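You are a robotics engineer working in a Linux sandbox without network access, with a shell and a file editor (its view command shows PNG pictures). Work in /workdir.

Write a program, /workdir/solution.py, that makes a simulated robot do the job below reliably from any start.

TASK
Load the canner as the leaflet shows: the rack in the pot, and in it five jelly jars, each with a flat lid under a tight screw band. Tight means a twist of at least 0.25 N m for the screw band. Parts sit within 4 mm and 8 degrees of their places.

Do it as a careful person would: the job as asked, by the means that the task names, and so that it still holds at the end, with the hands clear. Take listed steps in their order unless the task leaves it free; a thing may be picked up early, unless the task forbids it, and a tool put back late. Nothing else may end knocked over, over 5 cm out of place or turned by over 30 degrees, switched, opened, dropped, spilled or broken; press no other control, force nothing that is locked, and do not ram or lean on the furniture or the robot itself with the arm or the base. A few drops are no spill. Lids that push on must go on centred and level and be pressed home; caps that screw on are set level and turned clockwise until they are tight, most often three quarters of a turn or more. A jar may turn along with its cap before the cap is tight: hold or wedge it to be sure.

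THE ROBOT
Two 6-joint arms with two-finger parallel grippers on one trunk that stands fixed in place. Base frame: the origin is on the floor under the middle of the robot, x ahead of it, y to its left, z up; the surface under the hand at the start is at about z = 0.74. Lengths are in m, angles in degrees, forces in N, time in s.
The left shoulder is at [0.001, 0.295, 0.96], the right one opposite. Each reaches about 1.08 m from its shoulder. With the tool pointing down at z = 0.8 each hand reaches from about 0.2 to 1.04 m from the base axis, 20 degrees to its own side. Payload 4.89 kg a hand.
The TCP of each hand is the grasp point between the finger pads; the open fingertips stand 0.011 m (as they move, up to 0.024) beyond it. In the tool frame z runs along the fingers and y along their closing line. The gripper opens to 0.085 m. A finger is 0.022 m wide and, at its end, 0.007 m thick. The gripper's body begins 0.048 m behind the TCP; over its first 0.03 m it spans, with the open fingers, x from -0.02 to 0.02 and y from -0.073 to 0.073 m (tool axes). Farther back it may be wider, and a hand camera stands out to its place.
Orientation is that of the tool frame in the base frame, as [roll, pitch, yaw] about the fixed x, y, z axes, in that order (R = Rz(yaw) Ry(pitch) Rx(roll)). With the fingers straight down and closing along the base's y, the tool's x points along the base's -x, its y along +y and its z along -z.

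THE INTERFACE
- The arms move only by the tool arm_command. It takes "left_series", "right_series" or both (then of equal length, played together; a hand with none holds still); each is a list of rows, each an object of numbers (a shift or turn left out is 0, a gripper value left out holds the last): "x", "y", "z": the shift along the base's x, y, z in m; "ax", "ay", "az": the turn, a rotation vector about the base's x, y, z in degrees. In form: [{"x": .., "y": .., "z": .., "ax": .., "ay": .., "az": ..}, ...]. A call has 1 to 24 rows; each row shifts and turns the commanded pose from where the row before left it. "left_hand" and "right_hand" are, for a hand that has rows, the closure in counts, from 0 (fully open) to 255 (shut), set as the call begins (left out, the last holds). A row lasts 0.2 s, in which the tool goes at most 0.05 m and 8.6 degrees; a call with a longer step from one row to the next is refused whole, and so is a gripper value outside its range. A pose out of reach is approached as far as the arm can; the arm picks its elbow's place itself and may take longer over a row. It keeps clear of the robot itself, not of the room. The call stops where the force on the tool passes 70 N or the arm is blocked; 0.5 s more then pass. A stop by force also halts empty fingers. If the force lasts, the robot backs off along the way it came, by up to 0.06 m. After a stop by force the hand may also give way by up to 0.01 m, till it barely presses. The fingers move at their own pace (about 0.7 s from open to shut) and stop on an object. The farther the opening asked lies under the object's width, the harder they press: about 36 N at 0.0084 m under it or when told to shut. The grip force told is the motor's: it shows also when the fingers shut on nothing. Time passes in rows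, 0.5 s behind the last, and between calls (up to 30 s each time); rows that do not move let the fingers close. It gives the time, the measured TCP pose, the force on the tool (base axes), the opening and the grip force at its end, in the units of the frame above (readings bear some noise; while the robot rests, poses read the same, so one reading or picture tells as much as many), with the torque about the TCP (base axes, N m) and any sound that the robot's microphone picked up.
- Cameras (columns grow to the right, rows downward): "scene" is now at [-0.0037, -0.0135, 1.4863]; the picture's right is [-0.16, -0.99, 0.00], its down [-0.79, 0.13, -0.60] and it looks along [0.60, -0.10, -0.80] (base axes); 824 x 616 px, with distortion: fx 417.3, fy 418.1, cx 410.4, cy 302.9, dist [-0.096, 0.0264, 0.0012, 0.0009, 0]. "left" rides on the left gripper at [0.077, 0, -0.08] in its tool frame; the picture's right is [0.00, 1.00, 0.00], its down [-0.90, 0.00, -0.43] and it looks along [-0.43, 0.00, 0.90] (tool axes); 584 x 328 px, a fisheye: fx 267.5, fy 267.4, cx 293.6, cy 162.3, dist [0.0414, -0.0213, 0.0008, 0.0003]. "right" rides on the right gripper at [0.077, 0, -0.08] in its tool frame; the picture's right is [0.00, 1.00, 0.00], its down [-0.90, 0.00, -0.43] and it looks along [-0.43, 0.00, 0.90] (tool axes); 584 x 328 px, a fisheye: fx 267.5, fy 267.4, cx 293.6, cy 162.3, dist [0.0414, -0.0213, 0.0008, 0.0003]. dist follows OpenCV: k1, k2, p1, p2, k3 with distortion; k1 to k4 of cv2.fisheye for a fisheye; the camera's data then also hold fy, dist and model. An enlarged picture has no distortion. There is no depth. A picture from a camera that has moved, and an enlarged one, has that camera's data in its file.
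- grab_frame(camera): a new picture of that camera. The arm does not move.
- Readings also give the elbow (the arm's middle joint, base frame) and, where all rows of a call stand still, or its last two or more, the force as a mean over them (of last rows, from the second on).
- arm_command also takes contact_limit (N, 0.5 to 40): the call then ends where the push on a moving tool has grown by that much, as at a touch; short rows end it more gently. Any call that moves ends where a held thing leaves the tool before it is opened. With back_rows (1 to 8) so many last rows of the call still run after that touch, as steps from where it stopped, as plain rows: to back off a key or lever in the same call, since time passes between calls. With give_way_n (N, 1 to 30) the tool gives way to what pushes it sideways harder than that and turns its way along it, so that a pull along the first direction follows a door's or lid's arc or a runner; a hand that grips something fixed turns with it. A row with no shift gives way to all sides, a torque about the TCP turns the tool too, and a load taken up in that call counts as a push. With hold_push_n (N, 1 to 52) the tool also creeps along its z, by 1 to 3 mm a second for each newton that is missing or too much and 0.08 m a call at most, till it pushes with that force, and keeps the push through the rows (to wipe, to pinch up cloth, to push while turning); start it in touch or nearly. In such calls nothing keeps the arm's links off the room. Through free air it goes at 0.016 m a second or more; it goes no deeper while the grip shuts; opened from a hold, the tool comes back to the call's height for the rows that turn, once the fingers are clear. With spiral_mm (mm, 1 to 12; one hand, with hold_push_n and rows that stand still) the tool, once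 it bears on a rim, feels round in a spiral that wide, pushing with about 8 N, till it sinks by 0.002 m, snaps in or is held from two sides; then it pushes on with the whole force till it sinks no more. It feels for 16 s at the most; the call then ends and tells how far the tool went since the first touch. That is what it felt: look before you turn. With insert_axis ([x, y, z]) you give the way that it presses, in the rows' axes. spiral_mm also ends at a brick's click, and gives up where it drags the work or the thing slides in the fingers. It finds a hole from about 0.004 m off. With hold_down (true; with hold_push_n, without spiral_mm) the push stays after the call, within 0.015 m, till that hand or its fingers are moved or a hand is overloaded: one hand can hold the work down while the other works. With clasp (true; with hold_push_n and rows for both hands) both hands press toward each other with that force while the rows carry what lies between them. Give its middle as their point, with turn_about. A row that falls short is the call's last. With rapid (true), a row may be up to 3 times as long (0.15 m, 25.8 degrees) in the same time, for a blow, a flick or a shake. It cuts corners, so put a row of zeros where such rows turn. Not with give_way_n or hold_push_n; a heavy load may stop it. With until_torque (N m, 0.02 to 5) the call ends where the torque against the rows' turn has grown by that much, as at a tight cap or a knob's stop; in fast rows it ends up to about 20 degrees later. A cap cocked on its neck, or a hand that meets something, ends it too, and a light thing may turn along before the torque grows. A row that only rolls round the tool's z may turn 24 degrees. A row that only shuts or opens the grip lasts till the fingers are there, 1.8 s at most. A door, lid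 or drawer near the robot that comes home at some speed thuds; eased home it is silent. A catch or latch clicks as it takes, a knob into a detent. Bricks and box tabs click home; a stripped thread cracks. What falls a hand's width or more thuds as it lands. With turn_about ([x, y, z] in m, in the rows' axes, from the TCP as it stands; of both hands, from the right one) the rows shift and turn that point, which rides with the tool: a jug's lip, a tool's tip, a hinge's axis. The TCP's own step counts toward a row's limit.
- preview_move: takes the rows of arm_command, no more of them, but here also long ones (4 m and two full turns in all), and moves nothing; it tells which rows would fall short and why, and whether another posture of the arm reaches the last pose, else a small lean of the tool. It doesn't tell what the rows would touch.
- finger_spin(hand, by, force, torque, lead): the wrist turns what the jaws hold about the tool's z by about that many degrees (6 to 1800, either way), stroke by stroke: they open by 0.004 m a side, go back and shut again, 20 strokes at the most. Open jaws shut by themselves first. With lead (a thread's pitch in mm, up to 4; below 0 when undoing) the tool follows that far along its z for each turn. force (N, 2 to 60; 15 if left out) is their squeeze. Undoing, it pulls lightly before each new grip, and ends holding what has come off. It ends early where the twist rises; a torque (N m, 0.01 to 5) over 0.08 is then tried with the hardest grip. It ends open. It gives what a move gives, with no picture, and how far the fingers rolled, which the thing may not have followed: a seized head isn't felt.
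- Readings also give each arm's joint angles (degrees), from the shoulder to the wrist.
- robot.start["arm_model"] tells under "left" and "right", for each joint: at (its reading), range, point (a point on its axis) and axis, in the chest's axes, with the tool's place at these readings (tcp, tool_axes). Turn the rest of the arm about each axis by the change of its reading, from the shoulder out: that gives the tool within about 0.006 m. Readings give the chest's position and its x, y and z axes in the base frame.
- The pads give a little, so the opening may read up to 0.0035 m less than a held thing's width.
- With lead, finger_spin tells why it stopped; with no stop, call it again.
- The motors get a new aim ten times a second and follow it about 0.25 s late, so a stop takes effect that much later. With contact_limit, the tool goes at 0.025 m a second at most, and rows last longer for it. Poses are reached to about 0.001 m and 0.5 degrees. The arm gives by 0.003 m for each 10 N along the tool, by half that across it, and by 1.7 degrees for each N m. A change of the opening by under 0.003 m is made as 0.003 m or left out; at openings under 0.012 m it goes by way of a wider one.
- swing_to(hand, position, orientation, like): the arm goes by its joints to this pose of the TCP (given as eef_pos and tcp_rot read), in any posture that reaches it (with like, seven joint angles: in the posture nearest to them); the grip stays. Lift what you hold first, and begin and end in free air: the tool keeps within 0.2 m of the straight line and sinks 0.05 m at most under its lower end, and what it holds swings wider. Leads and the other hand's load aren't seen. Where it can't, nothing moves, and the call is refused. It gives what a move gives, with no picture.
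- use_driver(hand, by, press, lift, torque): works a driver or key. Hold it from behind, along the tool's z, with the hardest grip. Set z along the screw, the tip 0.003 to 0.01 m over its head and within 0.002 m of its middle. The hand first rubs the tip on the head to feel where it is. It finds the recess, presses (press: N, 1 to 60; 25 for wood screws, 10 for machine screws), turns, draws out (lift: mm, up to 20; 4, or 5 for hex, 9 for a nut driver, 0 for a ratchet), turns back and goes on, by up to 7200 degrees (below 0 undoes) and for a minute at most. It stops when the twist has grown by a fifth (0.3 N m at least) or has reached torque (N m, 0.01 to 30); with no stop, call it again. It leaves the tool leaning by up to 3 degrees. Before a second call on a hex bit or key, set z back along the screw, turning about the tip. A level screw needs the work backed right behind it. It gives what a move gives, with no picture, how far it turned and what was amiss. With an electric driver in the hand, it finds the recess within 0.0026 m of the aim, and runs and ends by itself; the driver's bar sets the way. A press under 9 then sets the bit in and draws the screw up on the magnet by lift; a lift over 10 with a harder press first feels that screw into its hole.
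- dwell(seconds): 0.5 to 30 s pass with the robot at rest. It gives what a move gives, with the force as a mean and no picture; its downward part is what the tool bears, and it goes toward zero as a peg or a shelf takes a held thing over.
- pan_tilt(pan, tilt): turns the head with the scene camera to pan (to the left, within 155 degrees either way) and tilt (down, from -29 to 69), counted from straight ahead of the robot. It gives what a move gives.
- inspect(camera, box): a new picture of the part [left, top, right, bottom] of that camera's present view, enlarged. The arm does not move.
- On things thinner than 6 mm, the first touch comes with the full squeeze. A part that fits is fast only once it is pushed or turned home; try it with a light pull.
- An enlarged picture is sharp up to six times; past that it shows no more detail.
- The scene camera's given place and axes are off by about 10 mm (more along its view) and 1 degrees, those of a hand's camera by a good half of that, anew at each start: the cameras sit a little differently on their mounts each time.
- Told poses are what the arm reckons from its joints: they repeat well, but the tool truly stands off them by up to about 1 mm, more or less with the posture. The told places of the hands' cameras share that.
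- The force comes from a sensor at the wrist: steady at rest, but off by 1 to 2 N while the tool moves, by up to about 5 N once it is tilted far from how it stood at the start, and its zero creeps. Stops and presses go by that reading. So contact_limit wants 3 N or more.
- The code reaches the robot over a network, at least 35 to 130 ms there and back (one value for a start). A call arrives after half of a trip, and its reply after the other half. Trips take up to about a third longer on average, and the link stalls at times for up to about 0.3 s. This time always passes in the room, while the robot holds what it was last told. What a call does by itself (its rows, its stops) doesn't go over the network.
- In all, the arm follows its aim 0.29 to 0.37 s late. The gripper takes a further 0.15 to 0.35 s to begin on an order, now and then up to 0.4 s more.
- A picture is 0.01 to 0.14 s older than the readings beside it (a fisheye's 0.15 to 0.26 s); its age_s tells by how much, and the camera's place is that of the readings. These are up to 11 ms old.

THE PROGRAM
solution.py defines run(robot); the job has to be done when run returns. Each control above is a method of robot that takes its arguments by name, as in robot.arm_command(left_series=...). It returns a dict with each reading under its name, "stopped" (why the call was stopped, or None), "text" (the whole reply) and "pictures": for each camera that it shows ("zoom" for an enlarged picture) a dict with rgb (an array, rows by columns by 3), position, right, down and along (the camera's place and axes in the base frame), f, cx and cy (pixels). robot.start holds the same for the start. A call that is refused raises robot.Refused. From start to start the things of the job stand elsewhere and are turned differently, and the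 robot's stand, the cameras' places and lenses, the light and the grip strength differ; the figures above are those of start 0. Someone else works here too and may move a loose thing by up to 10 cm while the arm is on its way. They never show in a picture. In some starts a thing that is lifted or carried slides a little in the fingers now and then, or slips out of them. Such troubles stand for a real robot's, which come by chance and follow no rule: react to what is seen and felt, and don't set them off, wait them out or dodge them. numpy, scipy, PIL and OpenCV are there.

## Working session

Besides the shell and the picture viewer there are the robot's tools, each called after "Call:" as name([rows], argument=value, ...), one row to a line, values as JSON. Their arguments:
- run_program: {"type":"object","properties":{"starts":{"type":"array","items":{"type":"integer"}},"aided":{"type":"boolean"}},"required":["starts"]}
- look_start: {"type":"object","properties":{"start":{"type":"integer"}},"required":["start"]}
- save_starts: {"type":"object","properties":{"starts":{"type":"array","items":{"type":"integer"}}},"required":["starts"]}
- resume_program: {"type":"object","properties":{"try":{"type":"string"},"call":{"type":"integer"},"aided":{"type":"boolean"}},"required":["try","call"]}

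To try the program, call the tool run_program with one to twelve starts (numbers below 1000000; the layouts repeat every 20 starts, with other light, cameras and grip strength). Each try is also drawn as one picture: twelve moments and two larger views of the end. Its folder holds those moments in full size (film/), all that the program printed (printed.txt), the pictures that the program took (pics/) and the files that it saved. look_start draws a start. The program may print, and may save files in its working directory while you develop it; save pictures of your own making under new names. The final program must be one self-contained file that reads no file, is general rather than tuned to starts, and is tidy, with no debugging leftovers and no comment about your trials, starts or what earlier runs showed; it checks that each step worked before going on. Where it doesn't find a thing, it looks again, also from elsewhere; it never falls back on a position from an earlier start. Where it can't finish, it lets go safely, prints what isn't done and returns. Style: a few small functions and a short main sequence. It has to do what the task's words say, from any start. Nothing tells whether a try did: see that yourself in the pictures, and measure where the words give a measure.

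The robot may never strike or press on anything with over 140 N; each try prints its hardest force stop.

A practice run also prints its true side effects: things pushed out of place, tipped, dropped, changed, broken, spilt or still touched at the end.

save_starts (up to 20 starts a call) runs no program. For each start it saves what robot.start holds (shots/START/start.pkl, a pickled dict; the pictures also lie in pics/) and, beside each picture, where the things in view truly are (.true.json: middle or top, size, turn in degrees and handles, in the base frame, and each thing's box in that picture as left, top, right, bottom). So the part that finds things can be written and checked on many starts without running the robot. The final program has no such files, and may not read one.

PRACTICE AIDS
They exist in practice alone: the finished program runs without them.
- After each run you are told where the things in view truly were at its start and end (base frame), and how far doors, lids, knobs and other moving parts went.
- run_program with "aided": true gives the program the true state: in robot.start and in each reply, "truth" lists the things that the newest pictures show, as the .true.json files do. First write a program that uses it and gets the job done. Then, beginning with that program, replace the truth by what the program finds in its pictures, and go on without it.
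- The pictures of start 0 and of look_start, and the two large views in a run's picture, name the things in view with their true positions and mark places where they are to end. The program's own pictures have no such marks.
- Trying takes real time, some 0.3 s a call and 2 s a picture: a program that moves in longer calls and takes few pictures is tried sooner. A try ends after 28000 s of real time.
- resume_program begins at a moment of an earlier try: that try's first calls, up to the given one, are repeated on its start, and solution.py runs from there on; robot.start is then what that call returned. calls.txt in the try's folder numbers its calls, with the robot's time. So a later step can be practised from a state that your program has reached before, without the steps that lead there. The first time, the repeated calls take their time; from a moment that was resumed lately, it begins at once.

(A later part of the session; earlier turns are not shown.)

```bash
cd /workdir/dev; cat src/b_vision.py
```

```text
# ---------------------------------------------------------------- seeing

class View:
    """A picture with its camera's geometry; mount corrects the camera's told pose."""

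    def __init__(self, picture, mount=np.zeros(6)):
        told = Rotation.from_matrix(np.column_stack([picture[k] for k in ('right', 'down', 'along')]))
        self.picture, self.logs = picture, np.log(picture['rgb'].astype(np.float32) + 10)
        self.origin = np.array(picture['position']) + told.apply(mount[:3])
        self.axes = (told * Rotation.from_rotvec(mount[3:])).as_matrix()
        self.focal = np.array([picture['f'], picture.get('fy', picture['f'])])
        self.middle = np.array([picture['cx'], picture['cy']])

    def project(self, points):
        local = (points - self.origin) @ self.axes
        x, y = np.moveaxis(local[..., :2] / np.maximum(local[..., 2:], 1e-3), -1, 0)
        r2, k = x * x + y * y + 1e-12, self.picture.get('dist')
        if self.picture.get('model') == 'fisheye':
            angle = np.arctan(np.sqrt(r2))
            gain = angle * np.polyval([*k[3::-1], 1], angle ** 2) / np.sqrt(r2)
            x, y = x * gain, y * gain
        elif self.picture.get('model'):
            gain = np.polyval([k[4], k[1], k[0], 1], np.minimum(r2, 2.5))
            x, y = (x * gain + 2 * k[2] * x * y + k[3] * (r2 + 2 * x * x),
                    y * gain + 2 * k[3] * x * y + k[2] * (r2 + 2 * y * y))
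        return np.stack([x, y], -1) * self.focal + self.middle

    def colours(self, points):
        """Log colours at a 2-D array of points, NaN outside the picture."""
        return cv2.remap(self.logs, self.project(points).astype(np.float32), None, cv2.INTER_LINEAR,
                         borderValue=[math.nan] * 3)

    def from_above(self, middle, half, step):
        """The level plane through middle as a map: its points and their log colours."""
        ticks = np.arange(-half, half + step / 2, step)
        points = np.stack(np.broadcast_arrays(middle[0] + ticks[:, None], middle[1] + ticks, middle[2]), -1)
        return points, self.colours(points)


def heading(degrees):
    angle = np.radians(degrees)
    return np.stack([np.cos(angle), np.sin(angle), 0 * angle], -1)


def bearing(way):
    return math.degrees(math.atan2(way[1], way[0]))


def apart(a, b):
    return math.hypot(a[0] - b[0], a[1] - b[1])


def at_height(point, z):
    return np.array([point[0], point[1], z])


def spot(view, kind, middle, half):
    """Rough places of things of a kind, best first: circles whose colour stands out on most sides."""
    step = kind.outside / 16
    points, colours = view.from_above(middle, half + kind.outside, step)
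    shades = cv2.GaussianBlur(colours, (5, 5), 1) @ np.float32(kind.tints).T
    shades = np.pad(shades, ((16, 16), (16, 16), (0, 0)), constant_values=math.nan)

    def shifted(offset):
        i, j = 16 + np.rint(offset[:2] / step).astype(int)
        return shades[i:i + len(points), j:j + len(points)]

    contrast = np.nan_to_num([(shifted(way * kind.inside) - shifted(way * kind.outside)).min(-1)
                              for way in heading(np.arange(0, 360, 15))], nan=-1)
    score = np.sort(contrast, 0)[kind.hidden:kind.hidden + 8].mean(0)
    peaks = (score == ndimage.maximum_filter(score, 25)) & (score > LIMIT)
    peaks &= np.linalg.norm(points[..., :2] - middle[:2], axis=-1) < half
    SC[:]=np.sort(score[peaks])[::-1]
    return list(points[peaks][np.argsort(-score[peaks])])
SC=[];LIMIT=1


def edge_support(view, edges, centres, gap, phase=0):
    """How well the edges show round each of the centres, from 0 to 1; a thread begins at the phase."""
    turns = np.arange(60) / 60
    ways, support = heading(phase + 360 * turns), 0
    for edge in edges:
        line = edge.radius * ways + np.outer(edge.rise + edge.pitch * turns, UP)
        inner, outer = (view.colours(centres[:, None] + line + side * max(gap, edge.gap) * ways) for side in (-1, 1))
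        step = np.linalg.norm(inner - outer, axis=-1) if edge.tint is None else (inner - outer) @ edge.tint
        support += np.tanh(np.nan_to_num(step).clip(0) / 0.4).mean(1)
    return support / len(edges)


def fit_circle(view, kind, guess, window=0.008, free_height=False):
    """The exact centre of a round thing near guess."""
    sight = (guess - view.origin) / (guess - view.origin)[2]

    def best_fit(phase):
        centre, spacing, ticks = np.array(guess), window / 5, range(-5, 6)
        while spacing > 0.00008:
            steps = [(i, j, 0) + 2 * k * sight for i in ticks for j in ticks for k in (ticks if free_height else [0])]
            centres = centre + np.array(steps) * spacing
            support = edge_support(view, kind.edges, centres, spacing, phase)
            centre, spacing, ticks = centres[support.argmax()], spacing / 2, range(-2, 3)
        return support.max(), centre

    support, centre = max(map(best_fit, range(0, 360, 45) if kind.edges[0].pitch else [0]), key=lambda fit: fit[0])
    SUP[:]=[support]
    if support < kind.plain:
        raise Trouble(f'the {kind.name} does not show where it should be')
    return centre
SUP=[]


def rack_dots(view, middle):
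    """The dark dots on the rack's plate, whose middle is about there."""
    points, colours = view.from_above(middle, 0.125, 0.0005)
    grey = colours[..., :2].mean(-1)
    dark = np.nan_to_num(cv2.GaussianBlur(grey, (0, 0), 7) - cv2.GaussianBlur(grey, (0, 0), 2.5))
    inside = np.linalg.norm(points - middle, axis=-1) < 0.11
    i, j = np.nonzero((dark == ndimage.maximum_filter(dark, 13)) & (dark > 0.15) & inside)
    shifts = [(after - before) / (4 * dark[i, j] - 2 * after - 2 * before + 1e-9) for before, after in
              ((dark[i - 1, j], dark[i + 1, j]), (dark[i, j - 1], dark[i, j + 1]))]
    return points[i, j] + 0.0005 * np.column_stack([*shifts, 0 * i])


def seats(centre, yaw):
    return centre + SEAT_CIRCLE * heading(yaw + 72 * np.arange(5))


def dot_grid(dots, middle):
    """The dots that lie on one square grid, and their cells in it as complex numbers."""
    grids = np.array([heading(np.array([angle, angle + 90])).T / (DOT_PITCH * scale)
                      for angle in np.arange(0, 90, 0.5) for scale in np.arange(0.95, 1.055, 0.01)])
    waves = np.exp(2j * math.pi * (dots - middle) @ grids).sum(1)
    best = np.abs(waves).sum(1).argmax()
    cells = (dots - middle) @ grids[best] - np.angle(waves[best]) / (2 * math.pi)
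    fits = np.abs(cells - cells.round()).max(1) < 0.2
    return dots[fits], cells[fits].round() @ [1, 1j]


Rack = namedtuple('Rack', 'centre yaw dots pixels')


def fit_rack(view, middle, yaw=None):
    """The rack's centre and a ring's bearing, with its dots in its own axes and in the picture.

    The grid leaves open which dot is the middle: the rings tell, or else the known middle and yaw."""
    candidates = rack_dots(view, middle)
    dots, cells = dot_grid(candidates, middle)
    if len(dots) < 15 + 0.25 * len(candidates):
        raise Trouble('the rack does not show clearly')
    pitch, origin = np.polyfit(cells, dots @ [1, 1j, 0], 1)
    racks = []
    for cell in (i + 1j * j for i in (-1, 0, 1) for j in (-1, 0, 1)):
        for turn in (1, 1j, -1, -1j):
            centre, own = origin + pitch * cell, (cells - cell) / turn * DOT_PITCH
            racks.append(Rack(np.array([centre.real, centre.imag, middle[2]]), np.angle(pitch * turn, deg=True),
                              np.column_stack([own.real, own.imag, 0 * own.real]), view.project(dots)))
    if yaw is None:
        return max(racks, key=lambda r: edge_support(view, RING_EDGES, seats(r.centre, r.yaw), 0.001).sum())
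    return min(racks, key=lambda r: np.linalg.norm(seats(r.centre, r.yaw) - seats(middle, yaw)))


def handle_bearing(view, pot):
    """The line through the pot's two handles: blue bars that stand off its wall."""
    angles = np.arange(0, 360.0)
    bars = pot - 0.015 * UP + np.linspace(-0.028, 0.028, 15)[:, None, None] * heading(angles + 90)
    inner, bar, outer = (view.colours(bars + r * heading(angles)) @ BLUE for r in (0.140, 0.149, 0.158))
    score = np.nan_to_num(bar - np.maximum(inner, outer)).clip(0).mean(0)
    return angles[ndimage.gaussian_filter1d(score[:180] + score[180:], 3, mode='wrap').argmax()]


def fit_mount(sightings):
    """The camera's mount that explains the rack's dots in several (picture, rack) pairs, and the misfit.

    Each picture may be off by a little more, as the arm stands a little off its told pose."""
    first = sightings[0][1]

    def misfits(x):
        centre, turn, slack = np.append(x[6:8], first.centre[2]), Rotation.from_rotvec(x[8] * UP), x[9:].reshape(-1, 6)
        errors = [View(picture, x[:6] + off).project(centre + turn.apply(rack.dots)) - rack.pixels
                  for (picture, rack), off in zip(sightings, slack)]
        return np.concatenate([*errors, np.vstack([slack, x[:6] / 8]) * np.repeat([200, 50], 3)], axis=None)

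    guess = [*np.zeros(6), *first.centre[:2], math.radians(first.yaw), *np.zeros(6 * len(sightings))]
    x = least_squares(misfits, guess, loss='soft_l1', f_scale=0.5, x_scale=0.01, max_nfev=30).x
    FIT[:]=x
    return x[:6], np.abs(x[9:].reshape(-1, 6)[:, :3]).max()
FIT=[]
```

```bash
cd /workdir/dev; cat src/c_arm.py; cat src/z_dev.py
```

```text
# ---------------------------------------------------------------- moving

def tool_axes(yaw, tilt):
    """Fingers down; at yaw 0 the camera is on the robot's side, and tilt leans the tips toward the yaw."""
    return Rotation.from_euler('ZY', [yaw, 180 - tilt], degrees=True)


class Arm:
    """One arm with its camera. Each move is reckoned from the measured pose."""

    def __init__(self, robot, side):
        self.robot, self.side, self.reply = robot, side, robot.start
        self.sign = 1 if side == 'left' else -1
        self.shoulder = np.array([0.06, 0.42 * self.sign, 0.96])
        self.mount, self.commanded = np.zeros(6), self.axes
        height, width, _ = robot.start['pictures'][side]['rgb'].shape
        self.zoom_box = [width // 2 - 120, height - 240, width // 2 + 120, height]

    def reading(self, name):
        return np.array(self.reply[f'{self.side}_{name}'])

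    @property
    def tcp(self):
        return self.reading('eef_pos')

    @property
    def axes(self):
        return Rotation.from_euler('xyz', self.reading('tcp_rot'), degrees=True)

    def azimuth(self, point):
        """The direction of the arm's plane with the hand there; the wrist turns half a turn either way of it."""
        return bearing(point - self.shoulder) + self.sign * math.degrees(math.asin(0.134 / apart(point, self.shoulder)))

    def stance(self):
        """The tool's yaw, counted as the wrist is wound, and its tilt."""
        _, jaws, fingers = self.axes.as_matrix().T
        plane = self.azimuth(self.tcp)
        yaw = plane + (bearing(jaws) - 90 - plane + 180) % 360 - 180
        return yaw, math.degrees(math.asin(fingers @ heading(yaw)))

    def reaches(self, tcp, axes):
        fingers = axes.apply(UP)
        wrist = tcp - 0.242 * fingers
        across = heading(self.azimuth(wrist) + 90)
        link = np.cross(fingers, across)
        return np.linalg.norm(wrist - 0.1 * link / np.linalg.norm(link) + 0.134 * self.sign * across - self.shoulder) < 0.803

    def send(self, rows, opening=None, **options):
        """Play rows of (shift, turn); True if the call ran to its end."""
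        if opening is not None:
            options[f'{self.side}_hand'] = round((WIDE_OPEN - opening) / 0.000333)
        series = [dict(zip(('x', 'y', 'z', 'ax', 'ay', 'az'), map(float, row))) for row in rows]
        self.reply = self.robot.arm_command(**{f'{self.side}_series': series}, **options)
        for row in rows:
            self.commanded = Rotation.from_rotvec(row[3:], degrees=True) * self.commanded
        if self.reply['stopped']:
            self.commanded = self.axes
        return not self.reply['stopped']

    def rows_to(self, points, stance, pace):
        """Rows along straight lines through the points, turning evenly to the stance on the way."""
        path, start = np.array([self.tcp, *points]), np.array(self.stance())
        lengths = np.cumsum([0, *np.linalg.norm(np.diff(path, axis=0), axis=1) + 1e-9])
        count = math.ceil(max(lengths[-1] / pace, np.linalg.norm(stance - start) / 8))
        rows, place, axes = [], self.tcp, self.axes
        for share in np.arange(1, count + 1) / count:
            new_place = np.array([np.interp(share * lengths[-1], lengths, column) for column in path.T])
            new_axes = tool_axes(*(start + share * (stance - start)))
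            turn = (new_axes * axes.inv()).as_rotvec(degrees=True)
            rows.append(np.append(new_place - place, turn * min(1, 8.5 / (np.linalg.norm(turn) + 1e-9))))
            place, axes = new_place, new_axes
        return rows

    def move(self, *points, stance=None, pace=0.045, **options):
        """Go through the points and come to rest; False if the move was stopped."""
        rows = self.rows_to(points, stance or self.stance(), pace) + [STILL]
        return all(self.send(rows[i:i + 24], **options) for i in range(0, len(rows), 24))

    def go(self, *points, **options):
        """A move through free air, which has to arrive."""
        for _ in range(4):
            self.move(*points, **options)
            if np.linalg.norm(self.tcp - points[-1]) < 0.005:
                return
            if np.linalg.norm(self.reading('force')) > 30:
                break
            points = points[-1:]
        raise Trouble(f'the {self.side} hand is held up on its way')

    def rise(self, z=TRAVEL_Z):
        if self.tcp[2] < z - 0.008:
            self.go(self.within_reach(at_height(self.tcp, z), self.stance()))

    def touch(self, point, limit=4, pace=0.005):
        """Go slowly down to the point, or till the hand meets something; the height left."""
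        self.move(at_height(point, self.tcp[2] - 0.001), point, pace=pace, contact_limit=limit)
        return self.tcp[2] - point[2]

    def roll(self, degrees, step, lead=0.0):
        """Turn the upright tool on the spot, sinking by the lead for each turn; False if it was stopped."""
        count = math.ceil(abs(degrees) / step)
        row = np.append(lead / 360 * UP, self.commanded.apply(-UP)) * degrees / count
        return self.send([row] * count)

    def jaws(self, opening):
        self.send([STILL], opening)

    def park(self):
        home = np.array([0.45, 0.42 * self.sign, 1.1])
        if np.linalg.norm(self.tcp - home) > 0.01:
            self.rise()
            self.go(home, stance=(0, 0))

    def within_reach(self, point, stance):
        while not self.reaches(point, tool_axes(*stance)):
            point = point - 0.003 * heading(bearing(point - self.shoulder))
        return point

    def look(self, zoom=False):
        if zoom:
            return View(self.robot.inspect(camera=self.side, box=self.zoom_box)['pictures']['zoom'], self.mount)
        return View(self.robot.grab_frame(camera=self.side)['pictures'][self.side], self.mount)

    def look_from(self, point, z, turn=0, zoom=False):
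        """A picture from above the point, or from as near to it as the arm reaches."""
        stance = self.azimuth(point) + turn, 0
        self.rise()
        self.go(self.within_reach(at_height(point, z), stance), stance=stance)
        return self.look(zoom)


# ---------------------------------------------------------------- planning

def fingertips(opening):
    """How far the fingertips stand beyond the TCP."""
    return np.interp(opening, [0.02, 0.045, 0.058, 0.085], [0.024, 0.021, 0.019, 0.011])


def hand_outline(opening):
    """Outer points of the fingers, the camera, the box opposite to it and the wrist, in tool axes."""
    fingers = [(i * half, j * (opening / 2 + out), fingertips(opening) - back) for i in (-1, 0, 1) for j in (-1, 1)
               for half, out, back in ((0.011, 0.008, 0), (0.011, 0.011, 0.02), (0.014, 0.02, 0.038), (0.02, 0.032, 0.06))]
    camera = [(x, y, -0.073) for x in (0.06, 0.078, 0.095) for y in (-0.02, 0, 0.02)]
    box = [(-0.056, y, -0.085) for y in (-0.03, -0.015, 0, 0.015, 0.03)]
    return np.vstack([fingers, camera, box, 0.06 * heading(np.arange(0, 360, 45)) - 0.22 * UP])


def clearance(points, obstacles):
    """The least room between points and upright tubes (x, y, inner radius, outer radius, top)."""
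    x, y, inner, outer, top = np.array(obstacles).T
    distance = np.hypot(points[:, :1] - x, points[:, 1:2] - y)
    return np.max([distance - outer, inner - distance, points[:, 2:] - top], axis=0).min()


def tcp_for(centre, grip, stance):
    """Where the TCP is when it holds a thing whose circle is at centre."""
    return centre + grip.rise * UP - tool_axes(*stance).apply(grip.depth * UP)


def best_yaw(arm, centre, grip, obstacles, tilt, like):
    """(room, yaw) for the roomiest yaw in reach at this tilt, among equals the nearest to like."""
    options = [(-1, -1, like)]
    for yaw in arm.azimuth(centre) + np.arange(-165, 166, 5):
        axes, tcp = tool_axes(yaw, tilt), tcp_for(centre, grip, (yaw, tilt))
        if arm.reaches(at_height(tcp, grip.travel), axes):
            room = clearance(tcp + axes.apply(hand_outline(grip.opening)), obstacles)
            options.append((min(room, 0.012) - 1e-5 * abs(yaw - like), room, yaw))
    return max(options)[1:]


def plan_carry(arm, grip, source, near_source, target, near_target):
    """Stances to take a thing and to set it down, with the least tilt that leaves room at both ends."""
    plans = []
    for tilt in (0, 4, -4, 8, -8, 11, -11, 14, -14, 17, -17, 20):
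        room_there, yaw_there = best_yaw(arm, target, grip, near_target, tilt, arm.stance()[0])
        room_here, yaw_here = best_yaw(arm, source, grip, near_source, tilt, yaw_there)
        plans.append((min(room_here, room_there), (yaw_here, tilt), (yaw_there, tilt)))
        if plans[-1][0] > 0.006:
            break
    room, taking, setting = max(plans)
    if room < -0.004:
        raise Trouble('there is no room for the hand')
    return taking, setting


# ================================================================ development only
import pickle, time, traceback
_LOG = []
_S = dict(truth=[], n=0, arms={}, seen={})
np.set_printoptions(precision=4, suppress=True, linewidth=200)
NAMES = dict(jar='jelly jar', lid='flat lid', band='screw band', pot='canner pot', rack='jar rack')
RISE = dict(jar=JAR.z - 0.779, lid=0.001, band=0.008, pot=0.0505, rack=-0.060)


def P(*a):
    if not _LOG:
        _LOG.append(open('log.txt', 'w'))
    print(*a, file=_LOG[0], flush=True)


def NOTE(*a):
    P('  #', *[x for x in a if not isinstance(x, View)])


def STATE(arm, near):
    """true state round a jar, from a new picture"""
    if not _S['truth']:
        return
    arm.robot.grab_frame(camera=arm.side)
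    out, yaws = [], {}
    for name in NAMES:
        T = [t for t in _S['truth'] if t['name'] == NAMES[name]]
        if T:
            t = min(T, key=lambda t: apart(t['centre'], near))
            if name in ('pot', 'rack') or apart(t['centre'], near) < 0.02:
                out.append('%s %s y%d t%d' % (name, t['centre'], t['yaw'], t['tilt'])); yaws[name] = t['yaw']
    P('   TRUE', ' | '.join(out), 'REL %d' % ((yaws['band'] - yaws['jar'] + 180) % 360 - 180) if 'band' in yaws and 'jar' in yaws else '')


def truth_near(name, p):
    name = 'band' if name == 'capped jar' else name
    T = [t for t in _S['truth'] if t['name'] == NAMES[name]]
    if not T:
        return None, None
    t = min(T, key=lambda t: np.linalg.norm(np.array(t['centre']) + RISE[name] * UP - p))
    return np.array(t['centre']) + RISE[name] * UP, t


class Spy:
    def __init__(s, robot):
        s._r, s.start, s.Refused, s._n, s._last = robot, robot.start, robot.Refused, 0, robot.start
        _S['truth'] = robot.start.get('truth') or []

    def __getattr__(s, name):
        def call(**kw):
            s._n += 1
            if s._last['clock'] > 1150: raise RuntimeError('dev time guard')
            r = getattr(s._r, name)(**kw)
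            if r.get('truth'):
                _S['truth'] = r['truth']
            if name in ('grab_frame', 'inspect'):
                pic = dict(list(r['pictures'].values())[0])
                pic['rgb'] = cv2.imencode('.png', pic['rgb'])[1]
                side = kw['camera']
                arm = _S['arms'].get(side)
                stack = [f.name for f in traceback.extract_stack()[:-1] if f.name[0] != '_' and f.name not in ('<module>', 'retry', 'run', 'look', 'run_path')][-3:]
                pickle.dump(dict(pic=pic, truth=r.get('truth'), cam=side, zoom=name == 'inspect', stack=stack, mount=arm and arm.mount,
                                 p=s._last.get(side + '_eef_pos'), rot=s._last.get(side + '_tcp_rot'), w=s._last.get(side + '_width')),
                            open('v%04d.pkl' % s._n, 'wb'))
                P('%4d' % s._n, 'PIC', side, name[:4], '/'.join(stack))
            else:
                s._last = r
                for side in ('left', 'right'):
                    if side + '_series' in kw or kw.get('hand') == side:
                        g = lambda k: r.get(side + '_' + k)
                        arm = _S['arms'].get(side)
                        rows = kw.get(side + '_series', [])
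                        aim = arm.tcp + np.sum([[w.get(k, 0) for k in 'xyz'] for w in rows] + [[0, 0, 0]], 0) if arm else 0
                        opt = {k.replace(side + '_', ''): v for k, v in kw.items() if not k.endswith('series')}
                        ex = [k[:70] for k in r if 'reach' in k or 'sound' in k or 'heard' in k]
                        P('%4d %6.1f' % (s._n, r['clock']), side[0], len(rows), opt or '', g('eef_pos'), 'd', np.round((g('eef_pos') - aim) * 1000, 1), g('tcp_rot'),
                          'F', g('mean force') or g('force'), 'T', g('wrist_torque'), 'w', g('width'), g('gripper_force'), (r['stopped'] or '')[:100], ex or '',
                          [r[k] for k in r if 'sound' in k] or '')
            return r
        return call


_init = Arm.__init__


def _init2(self, robot, side):
    if side not in robot.start['pictures']:
        robot.start['pictures'][side] = robot.grab_frame(camera=side)['pictures'][side]
    _init(self, robot, side)
    _S['arms'][side] = self


Arm.__init__ = _init2
_fit_circle, _fit_rack, _fit_mount, _handles = fit_circle, fit_rack, fit_mount, handle_bearing
OVERRIDE = set()


def fit_circle(view, kind, guess, **o):
    try:
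        c = _fit_circle(view, kind, guess, **o)
    except Trouble:
        P('     fit', kind.name, 'FAILS near', guess, 'sup %.2f' % SUP[0])
        raise
    t, info = truth_near(kind.name, guess if c is None else c)
    err = ''
    if t is not None and c is not None:
        a = bearing(c - view.origin)
        err = 'err(away,side,z) %s tilt %s' % (np.round(np.array([heading(a), heading(a + 90), UP]) @ (c - t) * 1000, 1), info['tilt'])
    P('     fit', kind.name, o or '', c, 'sup %.2f' % SUP[0], 'spot', np.round(SC[:1], 2), err)
    if t is not None and kind.name in OVERRIDE and np.linalg.norm(t - guess) < 0.02:
        return t if o.get('free_height') else at_height(t, guess[2])
    return c


def fit_rack(view, middle, yaw=None):
    try:
        r = _fit_rack(view, middle, yaw)
    except Trouble:
        P('     fit rack FAILS')
        raise
    t, info = truth_near('rack', middle)
    if r is None:
        P('     fit rack None')
    else:
        P('     fit rack', r.centre, '%.1f' % r.yaw, len(r.dots), '' if t is None else 'err %s %.1f' % (np.round((r.centre - t) * 1000, 1), (r.yaw - info['yaw'] - 90 + 36) % 72 - 36))
    return r


def fit_mount(s):
    m, e = _fit_mount(s)
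    P('     mount', np.round(m[:3] * 1000, 1), np.round(np.degrees(m[3:]), 2), 'misfit %.1f' % (e * 1000))
    return m, e


def handle_bearing(view, pot):
    a = _handles(view, pot)
    t, info = truth_near('pot', pot)
    P('     handles', a, '' if t is None else 'err %.0f' % ((a - info['yaw'] + 90) % 180 - 90))
    return a


_run = run


def run(robot):
    t0 = time.time()
    try:
        (globals().get('experiment') or _run)(Spy(robot))
    except Exception:
        P(traceback.format_exc())
        print(traceback.format_exc()[-300:])
    P('real time', time.time() - t0, 'cpu', time.process_time())
```

```bash
cd /workdir/dev; cat src/d_job.py
```

```text
# ---------------------------------------------------------------- finding

def overviews(arm):
    """Pictures of the table, each from another place than the one before."""
    def scene():
        return View(arm.robot.grab_frame(camera='scene')['pictures']['scene'])

    arm.park()
    yield scene()
    pan, tilt = arm.robot.start['head pan, tilt']
    for turn in (25, -25, 0):
        arm.robot.pan_tilt(pan=pan + turn, tilt=tilt)
        yield scene()
    for x, y in ((0.45, 0.45), (0.65, 0.45), (0.65, 0.15), (0.45, 0.15), (0.45, -0.1)):
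        yield arm.look_from(np.array([x, y * arm.sign, 0]), 1.1)


def waiting(view, kind, middle, half, pot=None):
    """Things of a kind on the table, but for those that are seen through the pot's mouth."""
    def in_pot(p):
        return pot is not None and apart(p + (view.origin - p) * (POT.z - p[2]) / (view.origin[2] - p[2]), pot) < 0.122

    return [p for p in spot(view, kind, at_height(middle, kind.z), half) if 0.28 < p[0] < 1.1 and not in_pot(p)]


def search(arm, kind, pot=None):
    """Roughly where things of that kind wait, the plainest first."""
    for view in overviews(arm):
        found = waiting(view, kind, (0.7, 0), 0.85, pot)
        if found:
            return found
    raise Trouble(f'no {kind.name} is to be seen')


def nearest(view, kind, guess, pot=None):
    found = waiting(view, kind, guess, 0.16, pot)
    if not found:
        raise Trouble(f'the {kind.name} is not where it was')
    return min(found, key=lambda p: apart(p, guess))


def calibrate(arm, middle):
    """Find how the hand's camera sits, from views of the rack at several turns of the wrist."""
    sightings, across = [], heading(arm.azimuth(middle) + 90)
    for z, turn, aside in ((LOOK_Z, 0, 0.06), (TRAVEL_Z, 75, 0), (TRAVEL_Z, -75, 0), (TRAVEL_Z, 0, -0.05)):
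        view = arm.look_from(middle + aside * across, z, turn)
        sightings.append((view.picture, fit_rack(view, middle)))
    mount, misfit = fit_mount(sightings)
    if misfit > 0.002:
        raise Trouble('the views of the rack do not agree')
    arm.mount = mount


class Canner:
    """What is known of the pot and the rack in it."""

    def __init__(self):
        self.pot = self.handles = self.rack = None

    def see_pot(self, view, guess):
        self.pot = fit_circle(view, POT, nearest(view, POT, guess), window=0.015)
        self.handles = handle_bearing(view, self.pot)

    def survey(self, arm):
        """Measure the pot and the rack anew; where they do not show, look from another side."""
        for turn in (0, 90, -90):
            view = arm.look_from(self.pot, LOOK_Z, turn)
            with suppress(Trouble):
                self.see_pot(view, self.pot)
                self.rack = fit_rack(view, at_height(self.pot, PLATE_IN_POT), self.rack and self.rack.yaw)
                return
        raise Trouble('the pot with the rack in it is not to be seen')

    def track(self, view):
        """Measure the rack anew, in a pot that has to stand where it stood."""
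        pot = fit_circle(view, POT, self.pot)
        self.rack = fit_rack(view, at_height(pot, PLATE_IN_POT), self.rack.yaw)

    def seat(self, number, kind):
        """Where the circle of a thing of that kind belongs in a ring."""
        return at_height(seats(self.rack.centre, self.rack.yaw)[number], GRIPS[kind.name].seated)

    def obstacles(self):
        handles = [self.pot + side * 0.125 * heading(self.handles) for side in (-1, 1)]
        return [(*self.pot[:2], -1, POT_RADIUS, POT.z), *((*h[:2], -1, 0.04, POT.z) for h in handles)]

    def obstacles_inside(self, number):
        others = np.delete(seats(self.rack.centre, self.rack.yaw), number, axis=0)
        return [(*self.pot[:2], 0.1205, POT_RADIUS, POT.z), (*self.rack.centre[:2], -1, 0.014, KNOB_TOP),
                *((*other[:2], -1, 0.03, POT.z) for other in others)]


# ---------------------------------------------------------------- handling

def retry(step, arm, *args, again=None):
    """Do a step; if it fails, take the hand away and begin anew, with `again` if that is given."""
    for tries_left in reversed(range(5)):
        try:
            return step(arm, *args)
        except Trouble as trouble:
            NOTE('trouble', step.__name__, trouble)
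            if not tries_left:
                raise
            arm.park()
            step = again or step


def share_out(arms, points):
    """The arm with the shorter way to the points, and the other one, which makes room."""
    chosen, other = sorted(arms, key=lambda arm: max(apart(p, arm.shoulder) for p in points))
    other.park()
    return chosen, other


def holds(arm, grip):
    return arm.reading('width') > grip.squeeze + 0.0012 and arm.reading('gripper_force') > 3


def hover(centre, grip, stance):
    """The TCP with the fingertips a little above the thing."""
    return tcp_for(centre, grip, stance) + (grip.top - grip.rise + 0.014) * UP


def grasp(arm, kind, centre, stance):
    """Go down round the thing and shut the jaws on it."""
    grip = GRIPS[kind.name]
    arm.go(hover(centre, grip, stance), stance=stance, opening=grip.opening)
    if arm.touch(tcp_for(centre, grip, stance)) > 0.003:
        raise Trouble(f'the fingers met something beside the {kind.name}')
    arm.jaws(grip.squeeze)
    if not holds(arm, grip):
        arm.jaws(grip.opening)
        raise Trouble(f'the jaws missed the {kind.name}')


def carry(arm, kind, *points, **options):
    """Move with the thing in the jaws, and make sure that it is still there."""
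    grip = GRIPS[kind.name]
    if not arm.move(*points, **options) and holds(arm, grip):
        arm.go(points[-1], **options)
    if not holds(arm, grip):
        raise Trouble(f'the {kind.name} slipped out')


@contextmanager
def holding(arm, kind):
    """Lift what has been grasped and let go of it at the end: where it came from, if there is trouble."""
    grip, home, stance = GRIPS[kind.name], arm.tcp, arm.stance()
    try:
        carry(arm, kind, at_height(home, grip.travel))
        yield
    except Trouble:
        if holds(arm, grip):
            arm.rise(grip.travel)
            arm.go(at_height(home, grip.travel), stance=stance)
            arm.touch(home - 0.004 * UP)
        raise
    finally:
        arm.jaws(grip.opening)
        arm.rise()


# ---------------------------------------------------------------- the rack

def ring_bearing(canner, arms):
    """As in the leaflet a ring lies midway between the handles: on the far side, unless that is out of reach."""
    def all_in_reach(yaw):
        return all(any(apart(seat, arm.shoulder) < UPRIGHT_REACH for arm in arms) for seat in seats(canner.pot, yaw))

    far = (canner.handles + 180) % 180 - 90
    return far if all_in_reach(far) else far + 180


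def plan_rack(arm, rack, canner, ring):
    """Stances to take the rack and to set it into the pot with a ring at that bearing."""
    grip = GRIPS['rack']
    yaw_here = arm.azimuth(rack.centre)
    aligned = yaw_here + ring - rack.yaw
    yaw_there = aligned + 72 * round((arm.azimuth(canner.pot) - aligned) / 72)
    for tilt in range(0, 25, 2):
        ends = (rack.centre, (yaw_here, tilt)), (canner.pot, (yaw_there, tilt))
        if all(arm.reaches(at_height(tcp_for(c, grip, s), grip.travel), tool_axes(*s)) for c, s in ends):
            return ends[0][1], ends[1][1]
    raise Trouble('the rack is out of reach')


def load_rack(arm, canner, arms):
    grip = GRIPS['rack']
    pot = search(arm, POT)[0]
    guess = search(arm, RACK, pot)[0]
    pot_picture = arm.look_from(pot, LOOK_Z).picture
    view = arm.look_from(guess, LOOK_Z)
    rack = fit_rack(view, nearest(view, RACK, guess, pot))
    calibrate(arm, rack.centre)
    canner.see_pot(View(pot_picture, arm.mount), pot)
    ring = ring_bearing(canner, arms)
    for _ in range(4):
        taking, _ = plan_rack(arm, rack, canner, ring)
        arm.go(at_height(tcp_for(rack.centre, grip, taking), TRAVEL_Z), stance=taking, opening=grip.opening)
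        view, before = arm.look(), rack.centre
        rack = fit_rack(view, nearest(view, RACK, before, pot))
        if apart(rack.centre, before) < 0.005:
            break
    taking, setting = plan_rack(arm, rack, canner, ring)
    grasp(arm, RACK, rack.centre, taking)
    with holding(arm, RACK):
        goal = tcp_for(at_height(canner.pot, grip.seated), grip, setting)
        carry(arm, RACK, at_height(goal, grip.travel), stance=setting)
        if arm.touch(goal + (grip.entry - 0.005) * UP) > 0.003:
            raise Trouble('the rack met the rim')
        carry(arm, RACK, goal + 0.02 * UP)
        arm.touch(goal - 0.004 * UP)


def centre_rack(arm, canner):
    """See that the rack sits in the middle of the pot and in line with its handles; else move it by its knob."""
    grip = GRIPS['rack']
    for _ in range(4):
        canner.survey(arm)
        askew = (canner.rack.yaw - canner.handles + 90 + 18) % 36 - 18
        NOTE('rack off', canner.rack.centre - canner.pot, askew)
        if apart(canner.rack.centre, canner.pot) < grip.slack and abs(askew) < 3:
            return
        stance = arm.azimuth(canner.pot), 0
        arm.go(at_height(canner.rack.centre, TRAVEL_Z), stance=stance, opening=grip.opening)
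        grasp(arm, RACK, canner.rack.centre, stance)
        goal = arm.tcp + at_height(canner.pot - canner.rack.centre, 0)
        for _ in range(3):
            arm.move(goal, stance=(stance[0] - askew, 0), pace=0.002)
        arm.jaws(grip.opening)
    raise Trouble('the rack does not stay in the middle of the pot')


# ---------------------------------------------------------------- jars, lids and bands

def surroundings(view, kind, centre, canner):
    """What stands round a thing that is to be picked up; the leaflet stands behind the lids."""
    tubes = canner.obstacles() + ([(centre[0] + 1.08, centre[1], -1, 1.0, 1.05)] if kind is LID else [])
    for other in (JAR, LID, BAND) if view else ():
        tubes += [(*p[:2], -1, 0.03, other.z + GRIPS[other.name].top)
                  for p in waiting(view, other, centre, 0.16, canner.pot) if apart(p, centre) > 0.04]
    return tubes


def go_above(arm, grip, centre, stance):
    arm.rise()
    arm.go(at_height(tcp_for(centre, grip, stance), TRAVEL_Z), stance=stance, opening=grip.opening)


def approach(arm, kind, centre, canner, number):
    """Go close above a thing that waits about there; its exact place and the stances to take and to set it."""
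    grip = GRIPS[kind.name]

    def plan(view):
        return plan_carry(arm, grip, centre, surroundings(view, kind, centre, canner),
                          canner.seat(number, kind), canner.obstacles_inside(number))

    taking, _ = plan(None)
    for _ in range(3):
        go_above(arm, grip, centre, taking)
        view = arm.look()
        centre = nearest(view, kind, centre, canner.pot)
        taking, setting = plan(view)
        NOTE('plan', kind.name, number, centre, np.round(taking), np.round(setting))
        if apart(tcp_for(centre, grip, taking), arm.tcp) > 0.03 or abs(taking[0] - arm.stance()[0]) > 15:
            go_above(arm, grip, centre, taking)
        arm.go(hover(centre, grip, taking) + 0.015 * UP, stance=taking)
        with suppress(Trouble):
            return fit_circle(arm.look(zoom=True), kind, centre), taking, setting
    raise Trouble(f'the {kind.name} does not stay in its place')


def round_knob(start, end, knob, z):
    """Waypoints at that height that keep a hanging jar off the rack's knob."""
    start, end, knob = (at_height(p, z) for p in (start, end, knob))
    closest = min(np.linspace(start, end, 50), key=lambda p: apart(p, knob))
    if apart(closest, knob) > 0.06 or z >= HIGH_Z:
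        return [end]
    side = heading(bearing(end - start) + 90)
    return [knob + math.copysign(0.08, side @ (closest - knob)) * side, end]


def seen_in_place(view, kind, canner, number):
    """Where a thing of that kind truly is in a ring; for a band, where the lid shows through it."""
    shown = JAR if kind is JAR else LID
    centre = fit_circle(view, shown, canner.seat(number, shown))
    if kind is not shown:
        NOTE('banded', edge_support(view, BAND_ROUND_LID, centre[None], 0))
    if kind is not shown and edge_support(view, BAND_ROUND_LID, centre[None], 0) < 0.4:
        raise Trouble('there is no band on the lid')
    return at_height(centre, GRIPS[kind.name].seated)


def set_down(arm, kind, canner, number, stance):
    """Bring the held thing into its ring or onto its jar, feeling about if it bears on an edge; where it belongs."""
    grip, target = GRIPS[kind.name], canner.seat(number, kind)
    offset = target - tcp_for(target, grip, stance)
    carry(arm, kind, *round_knob(arm.tcp, target - offset, canner.rack.centre, grip.travel), stance=stance)
    close_up = arm.look(zoom=True)
    held = fit_circle(close_up, kind, arm.tcp + offset - 0.003 * UP, window=0.006, free_height=True) - arm.tcp
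    NOTE('in hand', np.round((held - offset) * 1000, 1))
    if kind is JAR or kind is CAPPED:
        canner.track(arm.look())
        target = canner.seat(number, kind)
    else:
        target = at_height(seen_in_place(close_up, JAR if kind is LID else LID, canner, number), grip.seated)
    goal, home = target - held, max(0.4 * grip.entry, 0.0035)
    carry(arm, kind, goal + (grip.entry + 0.005) * UP)
    arm.touch(goal - 0.006 * UP, grip.push, pace=0.003)
    NOTE('left', np.round((arm.tcp - goal) * 1000, 1))
    if arm.tcp[2] > goal[2] + home:
        arm.send([STILL] * 2, hold_push_n=10, spiral_mm=3, insert_axis=[0, 0, -1])
        NOTE('spiral', np.round((arm.tcp - goal) * 1000, 1))
    if arm.tcp[2] > goal[2] + home:
        raise Trouble(f'the {kind.name} does not go into its place')
    return target


def settle(arm, kind, canner, number, centre, taking, setting, meanwhile=None):
    """Take the thing at centre to its ring, and set it anew till it is seen to sit well."""
    for _ in range(3):
        grasp(arm, kind, centre, taking)
        with holding(arm, kind):
            if meanwhile:
                meanwhile()
            target = set_down(arm, kind, canner, number, setting)
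        centre, taking = seen_in_place(arm.look(zoom=True), kind, canner, number), setting
        NOTE('placed', np.round((centre - target) * 1000, 1)); STATE(arm, centre)
        if apart(centre, target) < GRIPS[kind.name].slack:
            return
    raise Trouble(f'the {kind.name} does not stay in its place')


def resettle(arm, kind, canner, number, meanwhile=None):
    """Lift a thing that is at its ring already, and set it down again."""
    grip, seat, inside = GRIPS[kind.name], canner.seat(number, kind), canner.obstacles_inside(number)
    stance, _ = plan_carry(arm, grip, seat, inside, seat, inside)
    NOTE('plan', kind.name, number, np.round(stance))
    go_above(arm, grip, seat, stance)
    centre = seen_in_place(arm.look(zoom=True), kind, canner, number)
    settle(arm, kind, canner, number, centre, stance, stance, meanwhile)


def place(arm, kind, canner, number, stock):
    """Fetch a jar, a lid or a band for a ring, from the next of the places where such things were seen."""
    stock += [] if stock else search(arm, kind, canner.pot)
    settle(arm, kind, canner, number, *approach(arm, kind, stock.pop(0), canner, number))


def place_again(arm, kind, canner, number, stock):
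    """After a mishap, see first how the canner stands and whether the thing has come to its ring all the same."""
    canner.survey(arm)
    view = arm.look_from(canner.seat(number, kind), TRAVEL_Z, zoom=True)
    try:
        seen_in_place(view, kind, canner, number)
    except Trouble:
        return place(arm, kind, canner, number, stock)
    if kind is not BAND:
        resettle(arm, kind, canner, number)


# ---------------------------------------------------------------- screwing

def press(arm, push, unloaded):
    """Bring the downward push to that force, offsetting how the wrist gives outward under it."""
    plane = arm.azimuth(arm.tcp)
    per_newton = np.append(-0.000085 * heading(plane) - 0.00045 * UP, 0.03 * heading(plane + 90))
    for _ in range(3):
        missing = push - arm.reading('force')[2] + unloaded
        if abs(missing) < 4 or not arm.send([per_newton * missing]):
            break


def run_down(arm, canner, number):
    """Turn a band down its thread with the fingertips on its top; round it they have no room to turn."""
    view = arm.look_from(canner.seat(number, BAND), TRAVEL_Z, STROKE / 2, zoom=True)
    seated = at_height(seen_in_place(view, BAND, canner, number), SEATED_TCP)
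    wound = arm.azimuth(seated) + STROKE / 2
    for _ in range(4):
        arm.go(seated + 0.012 * UP, stance=(wound, 0), opening=SCREW_OPENING)
        unloaded = arm.reading('force')[2]
        height = arm.touch(seated - 0.003 * UP) - 0.003
        turn = np.clip(360 * height / THREAD_PITCH + 60, 60, STROKE)
        press(arm, RUNNING_PUSH, unloaded)
        arm.roll(-turn, 20, THREAD_PITCH)
        is_down = turn < STROKE and arm.tcp[2] < SEATED_TCP + 0.001
        NOTE('height', round(height * 1000, 1), 'left', round((arm.tcp[2] - SEATED_TCP) * 1000, 1), 'twist', arm.reading('wrist_torque')[2])
        press(arm, 0, unloaded)
        arm.rise(SEATED_TCP + 0.015)
        STATE(arm, seated)
        if is_down:
            return
        arm.roll(wound - arm.stance()[0], 22)
    raise Trouble('a band does not run down its thread')


def twist(arm, holder):
    """Bring the jar to the other hand, which holds its body while the band is turned tight."""
    grip = GRIPS[CAPPED.name]
    stance, level = (arm.azimuth(MEETING) - 110 * arm.sign, arm.stance()[1]), (holder.azimuth(MEETING), HOLDER_TILT)
    carry(arm, CAPPED, tcp_for(MEETING, grip, stance), stance=stance)
    body, back = MEETING - 0.046 * UP - 0.004 * heading(level[0]), tool_axes(*level).apply(-0.07 * UP)
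    try:
        holder.go(body + back, stance=level, opening=WIDE_OPEN)
        holder.go(body, pace=0.025)
        holder.jaws(grip.squeeze)
        if not (holds(arm, grip) and holds(holder, grip)):
            raise Trouble('the hands do not both hold the jar')
        row = np.append(THREAD_PITCH / 360 * UP, UP) * -2
        arm.send([row] * 24, until_torque=TIGHT, turn_about=at_height(MEETING - arm.tcp, 0).tolist())
        NOTE('twist', arm.reply['stopped'], arm.reading('wrist_torque')); STATE(arm, MEETING)
        if 'torque' not in (arm.reply['stopped'] or ''):
            raise Trouble('a band does not take the twist')
    finally:
        holder.jaws(WIDE_OPEN)
        holder.go(holder.tcp + back)
        holder.park()


def screw_on(arm, holder, canner, number):
    run_down(arm, canner, number)
    resettle(arm, CAPPED, canner, number, meanwhile=lambda: twist(arm, holder))


def screw_on_again(arm, holder, canner, number):
    canner.survey(arm)
    screw_on(arm, holder, canner, number)


# ---------------------------------------------------------------- the job

def put_rack(arms, canner):
    arm, other = share_out(arms, search(arms[0], RACK)[:1])
    retry(load_rack, arm, canner, arms)
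    retry(centre_rack, arm, canner)
    arm.park()
    retry(calibrate, other, canner.rack.centre)


def put_five(kind, arms, canner):
    stock = search(arms[kind is not BAND], kind, canner.pot)
    arm, _ = share_out(arms, stock[:5])
    for number in range(5):
        retry(place, arm, kind, canner, number, stock, again=place_again)


def tighten_bands(arms, canner):
    for number in range(5):
        arm, holder = share_out(arms, [canner.seat(number, BAND)])
        retry(screw_on, arm, holder, canner, number, again=screw_on_again)


def check_rack(arms, canner):
    retry(centre_rack, share_out(arms, [canner.pot])[0], canner)


def run(robot):
    arms, canner = (Arm(robot, 'left'), Arm(robot, 'right')), Canner()
    steps = [('rack into the pot', put_rack),
             ('jars into the rack', partial(put_five, JAR)),
             ('lids onto the jars', partial(put_five, LID)),
             ('bands onto the lids', partial(put_five, BAND)),
             ('bands tight', tighten_bands),
             ('rack checked', check_rack)]
    try:
        while steps:
            for arm in arms:
                arm.park()
            steps[0][1](arms, canner)
            print('Done:', steps.pop(0)[0])
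    except (Trouble, robot.Refused) as trouble:
        print(f'Stopped: {trouble}. Not done:', ', '.join(name for name, _ in steps))
    for arm in arms:
        with suppress(Trouble, robot.Refused):
            arm.park()
```

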